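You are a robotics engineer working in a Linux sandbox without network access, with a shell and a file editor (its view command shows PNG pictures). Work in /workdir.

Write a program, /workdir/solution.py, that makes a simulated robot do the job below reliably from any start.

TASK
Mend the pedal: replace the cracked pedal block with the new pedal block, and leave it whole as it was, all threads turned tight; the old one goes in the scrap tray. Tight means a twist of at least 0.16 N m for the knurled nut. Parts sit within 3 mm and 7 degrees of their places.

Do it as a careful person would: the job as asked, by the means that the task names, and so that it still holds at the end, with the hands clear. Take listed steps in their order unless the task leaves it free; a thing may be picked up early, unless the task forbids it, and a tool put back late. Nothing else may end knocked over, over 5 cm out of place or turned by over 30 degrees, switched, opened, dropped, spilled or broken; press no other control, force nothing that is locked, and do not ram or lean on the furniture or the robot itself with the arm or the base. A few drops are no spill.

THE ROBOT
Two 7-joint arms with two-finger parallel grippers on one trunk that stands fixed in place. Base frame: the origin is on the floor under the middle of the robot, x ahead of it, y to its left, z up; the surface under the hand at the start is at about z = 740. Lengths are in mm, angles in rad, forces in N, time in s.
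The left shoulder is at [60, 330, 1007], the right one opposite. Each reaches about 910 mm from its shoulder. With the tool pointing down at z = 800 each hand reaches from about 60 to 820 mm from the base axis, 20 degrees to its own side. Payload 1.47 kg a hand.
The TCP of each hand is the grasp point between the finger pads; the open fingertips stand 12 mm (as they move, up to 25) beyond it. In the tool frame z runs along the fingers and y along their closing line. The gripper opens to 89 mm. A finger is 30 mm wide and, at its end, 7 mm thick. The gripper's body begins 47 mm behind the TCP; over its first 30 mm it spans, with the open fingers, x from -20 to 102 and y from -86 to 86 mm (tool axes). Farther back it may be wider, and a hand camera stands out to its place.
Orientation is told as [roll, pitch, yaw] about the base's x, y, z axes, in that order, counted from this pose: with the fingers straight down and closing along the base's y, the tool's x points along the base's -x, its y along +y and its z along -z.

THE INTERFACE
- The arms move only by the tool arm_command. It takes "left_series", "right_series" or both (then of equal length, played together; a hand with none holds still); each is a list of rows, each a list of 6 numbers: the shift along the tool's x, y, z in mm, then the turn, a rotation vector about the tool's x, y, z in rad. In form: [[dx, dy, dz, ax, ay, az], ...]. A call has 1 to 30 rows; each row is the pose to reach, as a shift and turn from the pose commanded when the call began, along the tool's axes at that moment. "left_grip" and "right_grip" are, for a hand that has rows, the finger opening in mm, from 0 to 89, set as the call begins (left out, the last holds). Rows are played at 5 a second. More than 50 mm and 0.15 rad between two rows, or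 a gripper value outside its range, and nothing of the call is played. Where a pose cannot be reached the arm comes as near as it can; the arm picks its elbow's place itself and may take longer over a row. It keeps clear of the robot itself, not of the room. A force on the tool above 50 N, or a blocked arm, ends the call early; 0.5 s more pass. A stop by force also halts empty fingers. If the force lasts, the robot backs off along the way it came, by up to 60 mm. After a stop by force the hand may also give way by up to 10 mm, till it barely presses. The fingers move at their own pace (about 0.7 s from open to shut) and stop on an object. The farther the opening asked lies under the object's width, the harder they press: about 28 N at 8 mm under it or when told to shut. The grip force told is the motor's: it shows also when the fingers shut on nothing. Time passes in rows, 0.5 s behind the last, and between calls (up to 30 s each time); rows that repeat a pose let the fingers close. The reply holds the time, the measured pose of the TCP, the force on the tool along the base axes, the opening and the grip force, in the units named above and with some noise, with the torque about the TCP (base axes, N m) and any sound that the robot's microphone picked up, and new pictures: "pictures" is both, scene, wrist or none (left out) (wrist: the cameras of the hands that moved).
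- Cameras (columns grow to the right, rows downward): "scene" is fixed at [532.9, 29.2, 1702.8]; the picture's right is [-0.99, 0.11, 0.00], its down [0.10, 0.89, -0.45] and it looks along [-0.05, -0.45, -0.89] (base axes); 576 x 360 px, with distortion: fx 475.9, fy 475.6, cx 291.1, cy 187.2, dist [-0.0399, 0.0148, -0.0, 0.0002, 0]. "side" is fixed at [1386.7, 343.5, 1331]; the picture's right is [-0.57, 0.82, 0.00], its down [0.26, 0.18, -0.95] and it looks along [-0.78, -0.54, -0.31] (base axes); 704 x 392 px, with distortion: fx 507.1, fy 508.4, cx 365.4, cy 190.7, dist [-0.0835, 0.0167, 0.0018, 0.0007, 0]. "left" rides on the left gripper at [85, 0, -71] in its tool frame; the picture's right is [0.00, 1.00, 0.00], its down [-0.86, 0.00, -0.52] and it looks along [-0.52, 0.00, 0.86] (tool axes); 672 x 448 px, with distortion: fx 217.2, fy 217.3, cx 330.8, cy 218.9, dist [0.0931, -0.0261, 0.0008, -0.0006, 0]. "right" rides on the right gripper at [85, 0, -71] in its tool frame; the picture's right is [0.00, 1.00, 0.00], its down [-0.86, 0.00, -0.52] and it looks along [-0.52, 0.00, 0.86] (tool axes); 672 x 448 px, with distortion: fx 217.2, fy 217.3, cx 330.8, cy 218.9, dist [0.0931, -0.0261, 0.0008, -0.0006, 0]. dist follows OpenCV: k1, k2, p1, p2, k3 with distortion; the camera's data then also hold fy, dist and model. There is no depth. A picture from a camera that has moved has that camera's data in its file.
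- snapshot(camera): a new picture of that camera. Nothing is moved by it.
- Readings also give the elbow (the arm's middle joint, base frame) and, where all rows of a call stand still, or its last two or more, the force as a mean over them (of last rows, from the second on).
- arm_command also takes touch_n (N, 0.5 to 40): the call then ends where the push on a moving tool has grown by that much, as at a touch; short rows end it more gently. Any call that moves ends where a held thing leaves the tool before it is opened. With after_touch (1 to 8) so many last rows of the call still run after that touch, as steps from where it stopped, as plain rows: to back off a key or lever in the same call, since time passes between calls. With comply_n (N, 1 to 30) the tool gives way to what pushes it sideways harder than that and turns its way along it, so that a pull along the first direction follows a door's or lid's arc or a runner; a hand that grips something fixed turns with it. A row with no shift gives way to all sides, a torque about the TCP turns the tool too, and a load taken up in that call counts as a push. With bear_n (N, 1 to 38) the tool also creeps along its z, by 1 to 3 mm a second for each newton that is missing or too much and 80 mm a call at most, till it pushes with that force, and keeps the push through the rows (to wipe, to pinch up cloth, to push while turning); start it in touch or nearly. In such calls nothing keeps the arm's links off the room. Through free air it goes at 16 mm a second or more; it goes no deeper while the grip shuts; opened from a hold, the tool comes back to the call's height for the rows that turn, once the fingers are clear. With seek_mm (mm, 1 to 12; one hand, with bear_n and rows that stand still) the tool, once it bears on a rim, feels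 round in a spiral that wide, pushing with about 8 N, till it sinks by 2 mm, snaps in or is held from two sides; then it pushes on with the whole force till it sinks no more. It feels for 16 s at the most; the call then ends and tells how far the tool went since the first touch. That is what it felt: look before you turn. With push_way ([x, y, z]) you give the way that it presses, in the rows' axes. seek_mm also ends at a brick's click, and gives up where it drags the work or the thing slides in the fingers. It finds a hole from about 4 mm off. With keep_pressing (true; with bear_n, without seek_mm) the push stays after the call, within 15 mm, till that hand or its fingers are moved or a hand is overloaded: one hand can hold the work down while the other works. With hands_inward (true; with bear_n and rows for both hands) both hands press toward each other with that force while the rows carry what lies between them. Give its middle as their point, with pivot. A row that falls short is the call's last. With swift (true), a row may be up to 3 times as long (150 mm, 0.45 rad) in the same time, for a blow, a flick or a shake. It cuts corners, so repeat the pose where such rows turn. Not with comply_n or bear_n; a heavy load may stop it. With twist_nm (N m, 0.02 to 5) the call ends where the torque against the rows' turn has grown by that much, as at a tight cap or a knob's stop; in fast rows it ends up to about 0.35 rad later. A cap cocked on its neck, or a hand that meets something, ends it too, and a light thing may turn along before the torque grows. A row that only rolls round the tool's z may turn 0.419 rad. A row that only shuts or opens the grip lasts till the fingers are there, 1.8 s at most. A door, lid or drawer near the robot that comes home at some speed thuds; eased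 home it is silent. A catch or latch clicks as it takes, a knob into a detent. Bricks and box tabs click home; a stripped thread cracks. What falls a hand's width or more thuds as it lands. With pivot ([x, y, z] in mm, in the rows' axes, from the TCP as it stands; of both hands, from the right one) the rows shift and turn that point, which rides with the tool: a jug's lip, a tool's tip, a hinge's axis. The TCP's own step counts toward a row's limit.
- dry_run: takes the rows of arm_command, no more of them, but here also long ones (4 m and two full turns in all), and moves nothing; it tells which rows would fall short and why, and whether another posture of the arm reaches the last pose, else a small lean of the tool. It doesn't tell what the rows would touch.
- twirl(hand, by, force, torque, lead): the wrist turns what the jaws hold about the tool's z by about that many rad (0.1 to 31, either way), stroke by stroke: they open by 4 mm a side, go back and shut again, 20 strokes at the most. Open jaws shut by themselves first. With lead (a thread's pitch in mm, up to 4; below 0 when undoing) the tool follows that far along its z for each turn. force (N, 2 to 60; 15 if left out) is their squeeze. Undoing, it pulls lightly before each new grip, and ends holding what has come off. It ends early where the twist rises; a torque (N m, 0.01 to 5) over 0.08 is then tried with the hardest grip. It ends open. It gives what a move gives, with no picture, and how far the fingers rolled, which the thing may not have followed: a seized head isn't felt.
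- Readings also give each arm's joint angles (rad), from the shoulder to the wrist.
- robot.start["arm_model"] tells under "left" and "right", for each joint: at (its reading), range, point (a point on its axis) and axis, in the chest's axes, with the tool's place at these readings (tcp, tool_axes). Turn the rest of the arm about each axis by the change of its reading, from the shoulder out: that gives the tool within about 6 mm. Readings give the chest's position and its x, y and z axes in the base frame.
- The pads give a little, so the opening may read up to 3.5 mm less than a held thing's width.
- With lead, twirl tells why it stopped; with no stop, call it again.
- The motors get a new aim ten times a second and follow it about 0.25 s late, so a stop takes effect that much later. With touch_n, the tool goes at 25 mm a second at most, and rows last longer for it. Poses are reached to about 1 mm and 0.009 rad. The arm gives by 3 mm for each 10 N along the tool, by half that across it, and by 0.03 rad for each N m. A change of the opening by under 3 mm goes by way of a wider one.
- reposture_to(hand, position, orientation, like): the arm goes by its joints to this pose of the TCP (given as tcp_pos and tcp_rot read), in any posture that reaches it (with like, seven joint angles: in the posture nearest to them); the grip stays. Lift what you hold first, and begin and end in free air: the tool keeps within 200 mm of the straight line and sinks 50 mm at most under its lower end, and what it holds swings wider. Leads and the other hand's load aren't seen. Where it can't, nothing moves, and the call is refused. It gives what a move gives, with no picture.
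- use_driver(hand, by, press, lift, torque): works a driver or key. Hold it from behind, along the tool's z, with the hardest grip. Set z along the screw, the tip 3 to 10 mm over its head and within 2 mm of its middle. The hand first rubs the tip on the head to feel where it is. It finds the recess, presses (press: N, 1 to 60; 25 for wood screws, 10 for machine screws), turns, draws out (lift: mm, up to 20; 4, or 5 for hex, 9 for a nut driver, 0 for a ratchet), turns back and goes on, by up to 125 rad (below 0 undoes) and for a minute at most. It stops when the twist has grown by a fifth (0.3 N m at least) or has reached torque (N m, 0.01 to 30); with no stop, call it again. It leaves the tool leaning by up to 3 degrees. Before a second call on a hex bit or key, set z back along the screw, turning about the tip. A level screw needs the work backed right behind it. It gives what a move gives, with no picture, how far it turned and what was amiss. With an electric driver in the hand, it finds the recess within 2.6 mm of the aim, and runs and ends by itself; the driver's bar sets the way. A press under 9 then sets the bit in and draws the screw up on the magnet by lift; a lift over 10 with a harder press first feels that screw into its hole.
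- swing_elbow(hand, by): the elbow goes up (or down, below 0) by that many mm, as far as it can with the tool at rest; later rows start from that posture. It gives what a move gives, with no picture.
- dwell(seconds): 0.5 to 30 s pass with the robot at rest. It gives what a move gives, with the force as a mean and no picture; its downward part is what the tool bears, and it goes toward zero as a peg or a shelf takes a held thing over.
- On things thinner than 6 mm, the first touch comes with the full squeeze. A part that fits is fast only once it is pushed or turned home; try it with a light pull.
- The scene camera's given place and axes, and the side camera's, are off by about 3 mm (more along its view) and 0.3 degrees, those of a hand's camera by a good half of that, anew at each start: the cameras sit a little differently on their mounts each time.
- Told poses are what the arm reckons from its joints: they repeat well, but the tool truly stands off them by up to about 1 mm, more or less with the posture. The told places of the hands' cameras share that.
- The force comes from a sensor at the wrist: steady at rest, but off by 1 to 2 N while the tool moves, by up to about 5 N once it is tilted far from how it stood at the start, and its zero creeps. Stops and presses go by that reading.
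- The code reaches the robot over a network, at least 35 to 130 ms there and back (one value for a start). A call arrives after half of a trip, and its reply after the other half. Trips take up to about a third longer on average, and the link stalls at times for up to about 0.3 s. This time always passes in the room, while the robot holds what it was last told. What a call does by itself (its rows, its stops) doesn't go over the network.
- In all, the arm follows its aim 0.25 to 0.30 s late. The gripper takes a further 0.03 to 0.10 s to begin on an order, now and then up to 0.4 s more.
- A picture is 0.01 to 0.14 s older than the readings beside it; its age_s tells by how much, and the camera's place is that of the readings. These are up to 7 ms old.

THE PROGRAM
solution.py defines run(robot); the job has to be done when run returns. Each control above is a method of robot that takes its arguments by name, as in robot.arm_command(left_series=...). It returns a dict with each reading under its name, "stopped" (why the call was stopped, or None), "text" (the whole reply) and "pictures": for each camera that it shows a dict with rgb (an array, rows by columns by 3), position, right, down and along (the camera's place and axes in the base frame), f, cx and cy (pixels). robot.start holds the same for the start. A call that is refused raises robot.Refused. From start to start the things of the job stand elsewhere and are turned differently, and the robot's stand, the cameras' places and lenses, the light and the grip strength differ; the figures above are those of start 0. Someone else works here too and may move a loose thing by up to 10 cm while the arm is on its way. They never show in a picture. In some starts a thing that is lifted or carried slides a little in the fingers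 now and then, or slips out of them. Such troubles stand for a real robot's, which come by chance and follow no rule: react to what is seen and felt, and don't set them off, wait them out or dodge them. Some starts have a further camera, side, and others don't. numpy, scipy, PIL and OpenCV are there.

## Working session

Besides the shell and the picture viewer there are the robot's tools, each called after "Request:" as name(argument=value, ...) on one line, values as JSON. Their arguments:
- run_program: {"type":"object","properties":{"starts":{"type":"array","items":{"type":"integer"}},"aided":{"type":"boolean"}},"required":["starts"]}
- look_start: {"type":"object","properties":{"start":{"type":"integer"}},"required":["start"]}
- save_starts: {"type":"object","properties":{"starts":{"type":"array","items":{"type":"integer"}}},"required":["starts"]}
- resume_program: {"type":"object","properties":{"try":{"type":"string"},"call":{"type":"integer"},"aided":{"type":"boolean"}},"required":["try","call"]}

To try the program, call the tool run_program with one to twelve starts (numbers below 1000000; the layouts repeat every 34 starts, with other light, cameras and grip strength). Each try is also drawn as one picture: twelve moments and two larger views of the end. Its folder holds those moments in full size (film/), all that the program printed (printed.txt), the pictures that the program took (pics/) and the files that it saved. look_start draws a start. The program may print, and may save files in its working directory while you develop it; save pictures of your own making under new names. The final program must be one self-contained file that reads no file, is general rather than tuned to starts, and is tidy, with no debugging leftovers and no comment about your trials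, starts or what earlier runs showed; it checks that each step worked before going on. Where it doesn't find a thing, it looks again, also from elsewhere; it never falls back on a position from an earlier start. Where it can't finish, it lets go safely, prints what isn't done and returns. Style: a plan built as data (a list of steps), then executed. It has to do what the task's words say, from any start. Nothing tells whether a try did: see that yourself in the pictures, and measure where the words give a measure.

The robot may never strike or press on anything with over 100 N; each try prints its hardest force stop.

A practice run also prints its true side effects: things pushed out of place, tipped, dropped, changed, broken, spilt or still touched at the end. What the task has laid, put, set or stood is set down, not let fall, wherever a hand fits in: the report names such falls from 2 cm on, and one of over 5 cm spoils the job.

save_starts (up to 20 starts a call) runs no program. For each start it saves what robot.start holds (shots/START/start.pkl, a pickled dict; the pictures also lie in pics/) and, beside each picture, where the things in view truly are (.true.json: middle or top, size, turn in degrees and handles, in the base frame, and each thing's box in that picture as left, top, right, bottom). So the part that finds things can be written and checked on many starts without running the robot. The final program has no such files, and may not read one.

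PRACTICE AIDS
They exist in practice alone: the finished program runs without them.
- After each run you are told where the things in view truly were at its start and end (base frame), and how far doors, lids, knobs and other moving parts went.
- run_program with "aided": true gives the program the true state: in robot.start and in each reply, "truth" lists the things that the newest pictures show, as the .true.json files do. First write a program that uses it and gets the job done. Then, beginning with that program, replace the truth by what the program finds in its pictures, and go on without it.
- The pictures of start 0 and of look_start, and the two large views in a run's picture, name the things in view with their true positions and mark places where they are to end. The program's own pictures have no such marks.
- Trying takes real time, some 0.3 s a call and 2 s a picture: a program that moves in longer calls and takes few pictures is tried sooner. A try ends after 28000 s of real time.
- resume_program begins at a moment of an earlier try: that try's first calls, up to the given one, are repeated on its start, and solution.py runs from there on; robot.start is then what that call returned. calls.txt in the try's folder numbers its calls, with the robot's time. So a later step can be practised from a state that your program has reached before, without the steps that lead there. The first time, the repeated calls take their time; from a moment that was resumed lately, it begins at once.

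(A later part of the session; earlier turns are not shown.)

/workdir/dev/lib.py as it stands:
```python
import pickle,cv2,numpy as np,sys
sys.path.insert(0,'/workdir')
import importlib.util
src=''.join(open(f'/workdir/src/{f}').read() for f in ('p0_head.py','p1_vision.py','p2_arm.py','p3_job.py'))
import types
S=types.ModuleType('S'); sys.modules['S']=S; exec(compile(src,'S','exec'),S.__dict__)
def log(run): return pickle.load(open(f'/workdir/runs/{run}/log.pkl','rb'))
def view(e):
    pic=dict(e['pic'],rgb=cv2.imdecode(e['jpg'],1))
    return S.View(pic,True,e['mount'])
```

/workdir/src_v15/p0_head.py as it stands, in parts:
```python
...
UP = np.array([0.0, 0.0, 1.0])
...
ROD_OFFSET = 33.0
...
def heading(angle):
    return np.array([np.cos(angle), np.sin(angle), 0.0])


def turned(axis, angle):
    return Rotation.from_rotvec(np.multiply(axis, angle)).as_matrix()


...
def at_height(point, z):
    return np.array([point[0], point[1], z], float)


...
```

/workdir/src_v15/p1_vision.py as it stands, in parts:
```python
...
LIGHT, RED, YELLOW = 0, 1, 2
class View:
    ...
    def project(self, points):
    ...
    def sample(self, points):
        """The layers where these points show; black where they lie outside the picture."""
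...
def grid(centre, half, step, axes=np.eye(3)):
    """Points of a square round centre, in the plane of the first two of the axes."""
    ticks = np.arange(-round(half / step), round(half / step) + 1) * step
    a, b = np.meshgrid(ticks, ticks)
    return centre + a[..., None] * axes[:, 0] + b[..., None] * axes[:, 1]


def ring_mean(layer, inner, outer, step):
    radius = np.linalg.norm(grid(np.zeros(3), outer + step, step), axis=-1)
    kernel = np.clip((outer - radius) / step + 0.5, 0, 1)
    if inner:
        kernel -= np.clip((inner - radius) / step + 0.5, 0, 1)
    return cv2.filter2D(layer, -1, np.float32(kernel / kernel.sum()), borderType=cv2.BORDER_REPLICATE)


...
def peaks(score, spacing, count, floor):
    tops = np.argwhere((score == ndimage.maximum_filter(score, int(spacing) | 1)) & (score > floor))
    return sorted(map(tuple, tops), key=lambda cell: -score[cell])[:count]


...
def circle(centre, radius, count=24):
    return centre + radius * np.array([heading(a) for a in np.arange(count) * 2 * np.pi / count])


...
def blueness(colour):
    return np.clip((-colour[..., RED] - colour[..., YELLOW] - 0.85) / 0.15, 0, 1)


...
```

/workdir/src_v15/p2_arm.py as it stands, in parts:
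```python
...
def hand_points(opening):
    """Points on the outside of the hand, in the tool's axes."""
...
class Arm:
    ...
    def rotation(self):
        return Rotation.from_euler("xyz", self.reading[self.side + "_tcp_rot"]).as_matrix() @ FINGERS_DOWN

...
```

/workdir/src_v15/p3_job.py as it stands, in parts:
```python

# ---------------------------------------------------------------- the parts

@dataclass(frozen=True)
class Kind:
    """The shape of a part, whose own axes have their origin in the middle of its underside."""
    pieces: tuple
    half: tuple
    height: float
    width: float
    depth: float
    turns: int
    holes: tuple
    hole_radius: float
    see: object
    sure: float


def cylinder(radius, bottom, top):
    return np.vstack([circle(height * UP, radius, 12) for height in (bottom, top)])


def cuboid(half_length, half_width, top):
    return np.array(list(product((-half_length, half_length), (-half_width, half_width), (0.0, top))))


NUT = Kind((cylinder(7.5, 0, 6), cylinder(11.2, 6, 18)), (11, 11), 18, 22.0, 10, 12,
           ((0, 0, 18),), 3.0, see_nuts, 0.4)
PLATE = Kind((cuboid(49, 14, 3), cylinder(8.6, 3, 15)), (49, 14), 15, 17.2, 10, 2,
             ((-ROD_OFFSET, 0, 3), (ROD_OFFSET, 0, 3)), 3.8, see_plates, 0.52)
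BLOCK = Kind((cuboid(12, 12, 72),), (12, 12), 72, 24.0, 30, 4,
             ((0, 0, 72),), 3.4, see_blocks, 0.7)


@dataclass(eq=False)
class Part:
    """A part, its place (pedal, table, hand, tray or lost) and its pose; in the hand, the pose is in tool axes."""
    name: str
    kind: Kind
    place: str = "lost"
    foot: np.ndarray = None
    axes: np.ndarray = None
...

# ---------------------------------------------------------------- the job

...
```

View /tmp/v.png

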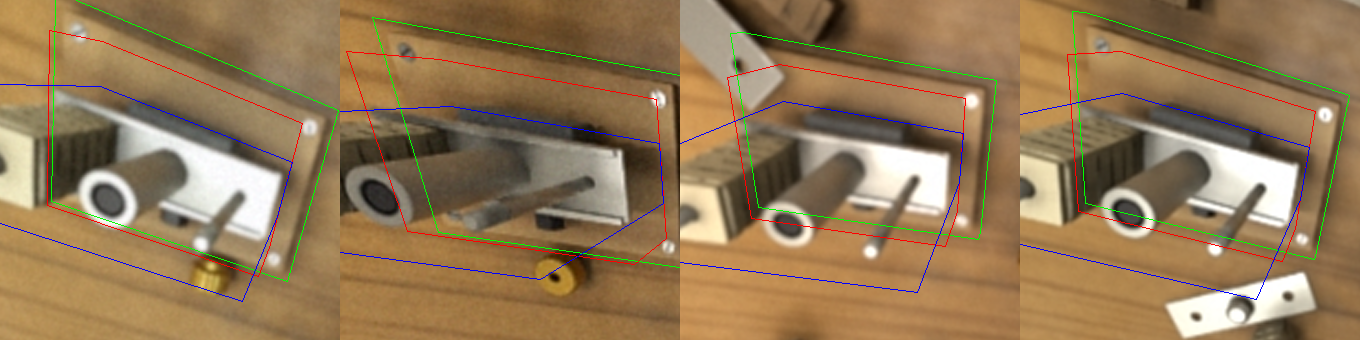

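```bash
cd /workdir/src && python - <<'E'
s=open('p3_job.py').read()
i=s.index('# ---------------------------------------------------------------- the job')
job='\n\n'+s[i:]
open('p4_job.py','w').write(job)
import os; os.remove('p3_job.py')
open('p3_parts.py','w').write('''

# ---------------------------------------------------------------- the parts

@dataclass(frozen=True)
class Kind:
    """The shape of a part, whose own axes have their origin in the middle of its underside."""
    pieces: tuple       # the corners of its convex pieces
    half: tuple         # half its length and width
    height: float
    width: float        # where the fingers take it when it stands
    depth: float        # how far the fingertips then reach under its top
    turns: int          # how many turns about its axis are alike
    holes: tuple
    hole_radius: float
    see: object         # finds standing ones in a view
    sure: float         # the score from which such a find counts
    lies: tuple         # its axes in each way that it can come to rest
    rests: tuple        # tilts to set it down at, best first, each with how far off it still settles there
    holds: tuple        # ways to take it once fallen: point, closing line, width, and the end to turn up


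def cylinder(radius, bottom, top):
    return np.vstack([circle(height * UP, radius, 12) for height in (bottom, top)])


def cuboid(half_length, half_width, top):
    return np.array(list(product((-half_length, half_length), (-half_width, half_width), (0.0, top))))


STANDING = np.eye(3)
ON_ITS_SIDE = turned([0, 1, 0], np.pi / 2)
ON_ITS_EDGE = turned([1, 0, 0], 2.11)
UPSIDE_DOWN = turned([0, 1, 0], np.pi)

NUT = Kind(
    pieces=(cylinder(7.5, 0, 6), cylinder(11.2, 6, 18)), half=(11, 11), height=18, width=22.0, depth=10, turns=12,
    holes=((0, 0, 18),), hole_radius=3.0, see=see_nuts, sure=0.4,
    lies=(STANDING, ON_ITS_SIDE, UPSIDE_DOWN), rests=((0, 0.35), (np.pi / 2, 0.4), (np.pi, 0.01)),
    holds=tuple((12 * UP, heading(k * np.pi / 6), 22.0, UP) for k in range(6)))
PLATE = Kind(
    pieces=(cuboid(49, 14, 3), cylinder(8.6, 3, 15)), half=(49, 14), height=15, width=17.2, depth=10, turns=2,
    holes=((-ROD_OFFSET, 0, 3), (ROD_OFFSET, 0, 3)), hole_radius=3.8, see=see_plates, sure=0.52,
    lies=(STANDING, ON_ITS_EDGE, UPSIDE_DOWN), rests=((0, 1.2), (np.pi, 0.01)),
    holds=((14 * UP, (0, 1, 0), 17.2, UP), *(((x, 0, 1.5), (0, 1, 0), 28.0, UP) for x in (-35, 0, 35)),
           *(((x, y, 1.5), UP, 3.0, UP) for x in (-28, 28) for y in (-7, 7))))
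BLOCK = Kind(
    pieces=(cuboid(12, 12, 72),), half=(12, 12), height=72, width=24.0, depth=30, turns=4,
    holes=((0, 0, 72),), hole_radius=3.4, see=see_blocks, sure=0.7,
    lies=(STANDING, ON_ITS_SIDE), rests=((0, 0.01), (np.pi / 2, 0.01)),
    holds=tuple(((36 + end * reach) * UP, line, 24.0, end * UP)
                for end in (-1, 1) for reach in (0, 21) for line in ((1, 0, 0), (0, 1, 0))))


@dataclass(eq=False)
class Part:
    """A part, its place and its pose; in the hand, the pose is in the tool's axes.

    The places are pedal, hand, tray, table (standing there), unseen (standing, but not where it was),
    fallen (lying in some known way) and lost.
    """
    name: str
    kind: Kind
    tint: object
    place: str = "unseen"
    foot: np.ndarray = None
    axes: np.ndarray = None
    width: float = 0.0
    release: np.ndarray = None
    turned_in: float = 0.0

    def put(self, place, foot, axes):
        self.place, self.foot, self.axes = place, np.array(foot, float), axes

    def hold(self, foot, axes, width=None, release=None):
        """Notes the width between the fingers and the tool's axes for setting it down; by default, standing."""
        self.put("hand", foot, axes)
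        self.width = width or self.kind.width
        self.release = axes.T if release is None else release

    @property
    def top(self):
        return self.foot + self.kind.height * self.axes[:, 2]

    @property
    def middle(self):
        return (self.foot + self.top) / 2

    @property
    def points(self):
        return self.foot + np.vstack(self.kind.pieces) @ self.axes.T

    @property
    def turn(self):
        return np.arctan2(self.axes[1, 0], self.axes[0, 0])


def prism_gap(points, centre, turn, half, top):
    """How far points lie outside a box that stands on the table."""
    local = np.abs((points - centre) @ turned(UP, turn))
    outside = np.column_stack([local[:, :2] - half, points[:, 2] - top])
    return np.linalg.norm(np.maximum(outside, 0), axis=1) + np.minimum(outside.max(1), 0)


def release_for(part, rotation, upward, rests):
    """How to set down a part taken with these tool axes so that upward gets as near to up as the table lets it.

    Gives a cost and the tool's axes, or None.
    """
    direction = rotation @ part.axes @ upward
    tilt = np.arccos(np.clip(direction[2], -1, 1))
    axis = np.cross(direction, UP)
    axes = [axis / np.linalg.norm(axis)] if np.linalg.norm(axis) > 0.2 else [rotation[:, 1], -rotation[:, 1]]
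    hand = hand_points(part.width + 14)
    allowed = np.where(hand[:, 2] > 0, 4, -8)
    for rank, (rest, leeway) in enumerate(rests):
        for short, axis in product(np.arange(0, leeway, 0.04), axes):
            release = turned(axis, tilt - rest - short) @ rotation
            under_part = (part.points @ release[2]).min() - hand @ release[2]
            settles = np.arccos(np.clip((release @ part.axes @ upward)[2], -1, 1)) < rest + leeway + 0.01
            if settles and release[2, 2] < -0.05 and (under_part < allowed).all():
                return 600 * rank + 100 * short + 100 * (1 + release[2, 2]) ** 2, release
    return None


# ---------------------------------------------------------------- finding a part that has fallen

def ramp(value, zero, span):
    return np.clip((value - zero) / span, -1, 1)


def brassy(light, red, yellow):
    glare = (light > 0.3) & (red < -0.15)
    return ramp(yellow - 1.5 * red, 0.17, 0.1) * np.clip(light + 2.2, 0, 1) * ~glare


def steely(light, red, yellow):
    return np.minimum.reduce([ramp(-red - yellow, 0.27, 0.12), ramp(red, -0.38, 0.08), ramp(light, -1.3, 0.3)])


def creamy(light, red, yellow):
    return np.minimum.reduce([ramp(-red - 0.5 * yellow, 0.15, 0.08), ramp(red, -0.36, 0.08), ramp(light, -1.0, 0.3),
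                              ramp(-yellow, 0.06, 0.06)])


def dingy(light, red, yellow):
    around = cv2.medianBlur(np.uint8(np.clip(50 * light + 150, 0, 255)), 81) / 50 - 3
    in_tray = ndimage.uniform_filter(blueness(np.dstack([light, red, yellow])), 61) > 0.35
    return np.minimum(np.where(in_tray, 1, ramp(around - light, 0.12, 0.2)), ramp(red, -0.14, 0.05))


class Silhouettes:
    """Views reduced to how much each pixel has a part's tint, from -1 to 1, with the known things blanked out."""

    def __init__(self, views, part, known):
        self.kind, self.masks = part.kind, []
        for view in views:
            mask = np.float32(part.tint(*np.moveaxis(view.layers, -1, 0)))
            for corners in map(view.project, known):
                if corners.min() > -100:
                    cv2.fillConvexPoly(mask, cv2.convexHull(np.int32(corners)), 0)
            self.masks.append((view, mask))

    def spots(self, centre, possible):
        """Where the tint stands out from its surroundings, best first."""
        step, score = 3.0, 0.0
        points = grid(centre, 300, step)
        for view, mask in self.masks:
            plan = cv2.remap(mask, np.float32(view.project(points)), None, cv2.INTER_LINEAR)
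            score += (ring_mean(plan, 0, 9, step) - 0.7 * ring_mean(plan, 15, 29, step)) / len(self.masks)
        score *= possible(points.reshape(-1, 3)).reshape(score.shape)
        return [points[cell] for cell in peaks(score, 9, 8, 0.1)]

    def match(self, foot, axes):
        """How much more of the tint lies inside the part's outline than round it; a nut's bore counts too."""
        total = 0.0
        for view, mask in self.masks:
            outlines = [view.project(foot + piece @ axes.T) for piece in self.kind.pieces]
            corner = np.floor(np.vstack(outlines).min(0)) - 5
            size = np.int32(np.vstack(outlines).max(0) - corner) + 6
            if corner.min() < -90 or size.max() > 300:
                continue
            inside = np.zeros(size[::-1], np.uint8)
            for outline in outlines:
                cv2.fillConvexPoly(inside, cv2.convexHull(np.int32((outline - corner) * 16)), 255, cv2.LINE_AA, 4)
            rim = cv2.dilate(inside, np.ones((7, 7))) - inside
            seen = cv2.warpAffine(mask, np.column_stack([np.eye(2), -corner]), tuple(size))
            total += np.average(seen, weights=inside) - np.average(seen, weights=rim)
            if self.kind is NUT:
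                total += 0.4 * self.bore_contrast(view, foot, axes)
        return total / len(self.masks)

    @staticmethod
    def bore_contrast(view, foot, axes):
        sight = (view.origin - foot) @ axes[:, 2] / np.linalg.norm(view.origin - foot)
        if abs(sight) < 0.3:
            return 0.0
        face, ring = foot + NUT.height * (sight > 0) * axes[:, 2], circle(np.zeros(3), 1, 8) @ axes.T
        core, rim = view.sample(face + np.array([1.5 * ring, 5.5 * ring]))[..., LIGHT]
        return np.clip(np.median(rim) - core.mean(), 0, 0.8)

    def fit(self, spot, floor_under):
        """The resting pose near a spot that matches best: (score, foot, axes). Poses off the floor must earn it."""
        corners = np.vstack(self.kind.pieces) - self.kind.height / 2 * UP
        size = np.linalg.norm(corners, axis=1).max()

        def judge(x, lie):
            axes = turned(UP, x[3] / size) @ turned([x[4], x[5], 0], 1 / size) @ lie
            middle = at_height(x, floor_under(x) + abs(x[2]) - (corners @ axes[2]).min())
            rise = abs(x[2]) - (corners @ axes[2]).min() + (corners @ lie[2]).min()
            foot = middle - self.kind.height / 2 * axes[:, 2]
            return self.match(foot, axes) - 0.04 * np.sqrt(abs(rise)), foot, axes

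        def climb(x, lie):
            best = judge(x, lie)
            for step in (6, 3, 1.5, 0.7):
                for _ in range(8):
                    before = best
                    for move in step * np.vstack([np.eye(6), -np.eye(6)]):
                        trial = judge(x + move, lie)
                        if trial[0] > best[0]:
                            best, x = trial, x + move
                    if best is before:
                        break
            return best

        starts = [np.array([*spot[:2], 0, size * k * np.pi / 6, 0, 0]) for k in range(12)]
        fits = [climb(x, lie) for lie in self.kind.lies for x in sorted(starts, key=lambda x: -judge(x, lie)[0])[:3]]
        return max(fits, key=lambda found: found[0])
''')
E
cd .. && sed -i "s/^src=.*/import glob\nsrc=''.join(open(f).read() for f in sorted(glob.glob('\/workdir\/src\/p?_*.py')))/" dev/lib.py && grep -n "p3_job" dev/*.py; sed -n 1,12p dev/t_room.py
```

```text
import sys,glob; sys.path.insert(0,'/workdir/dev')
from lib import *
from util import sheet
ims=[]
for d in sorted(glob.glob(f'runs/{sys.argv[1]}_start*')):
    L=log(d[5:]); pre=[e for e in L if e['tag'].startswith(('find_pedal','measure'))][-4:]
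    e1=[e for e in L if not e['tag'].startswith(('find_pedal','measure'))]
    c=(e1 or L)[0]['centre'] if e1 else L[-1]['centre']
    V=[view(e) for e in pre]; m=S.TableMap(V,c)
    v=V[0]; px=v.project(m.points).astype(np.float32); im=cv2.remap(v.picture['rgb'],px[...,0],px[...,1],1)
    im=np.ascontiguousarray(im); im[m.room>0]=im[m.room>0]*0.6+np.array([0,100,0])
    ims.append(cv2.resize(im[::-1],None,fx=1.6,fy=1.6))
```

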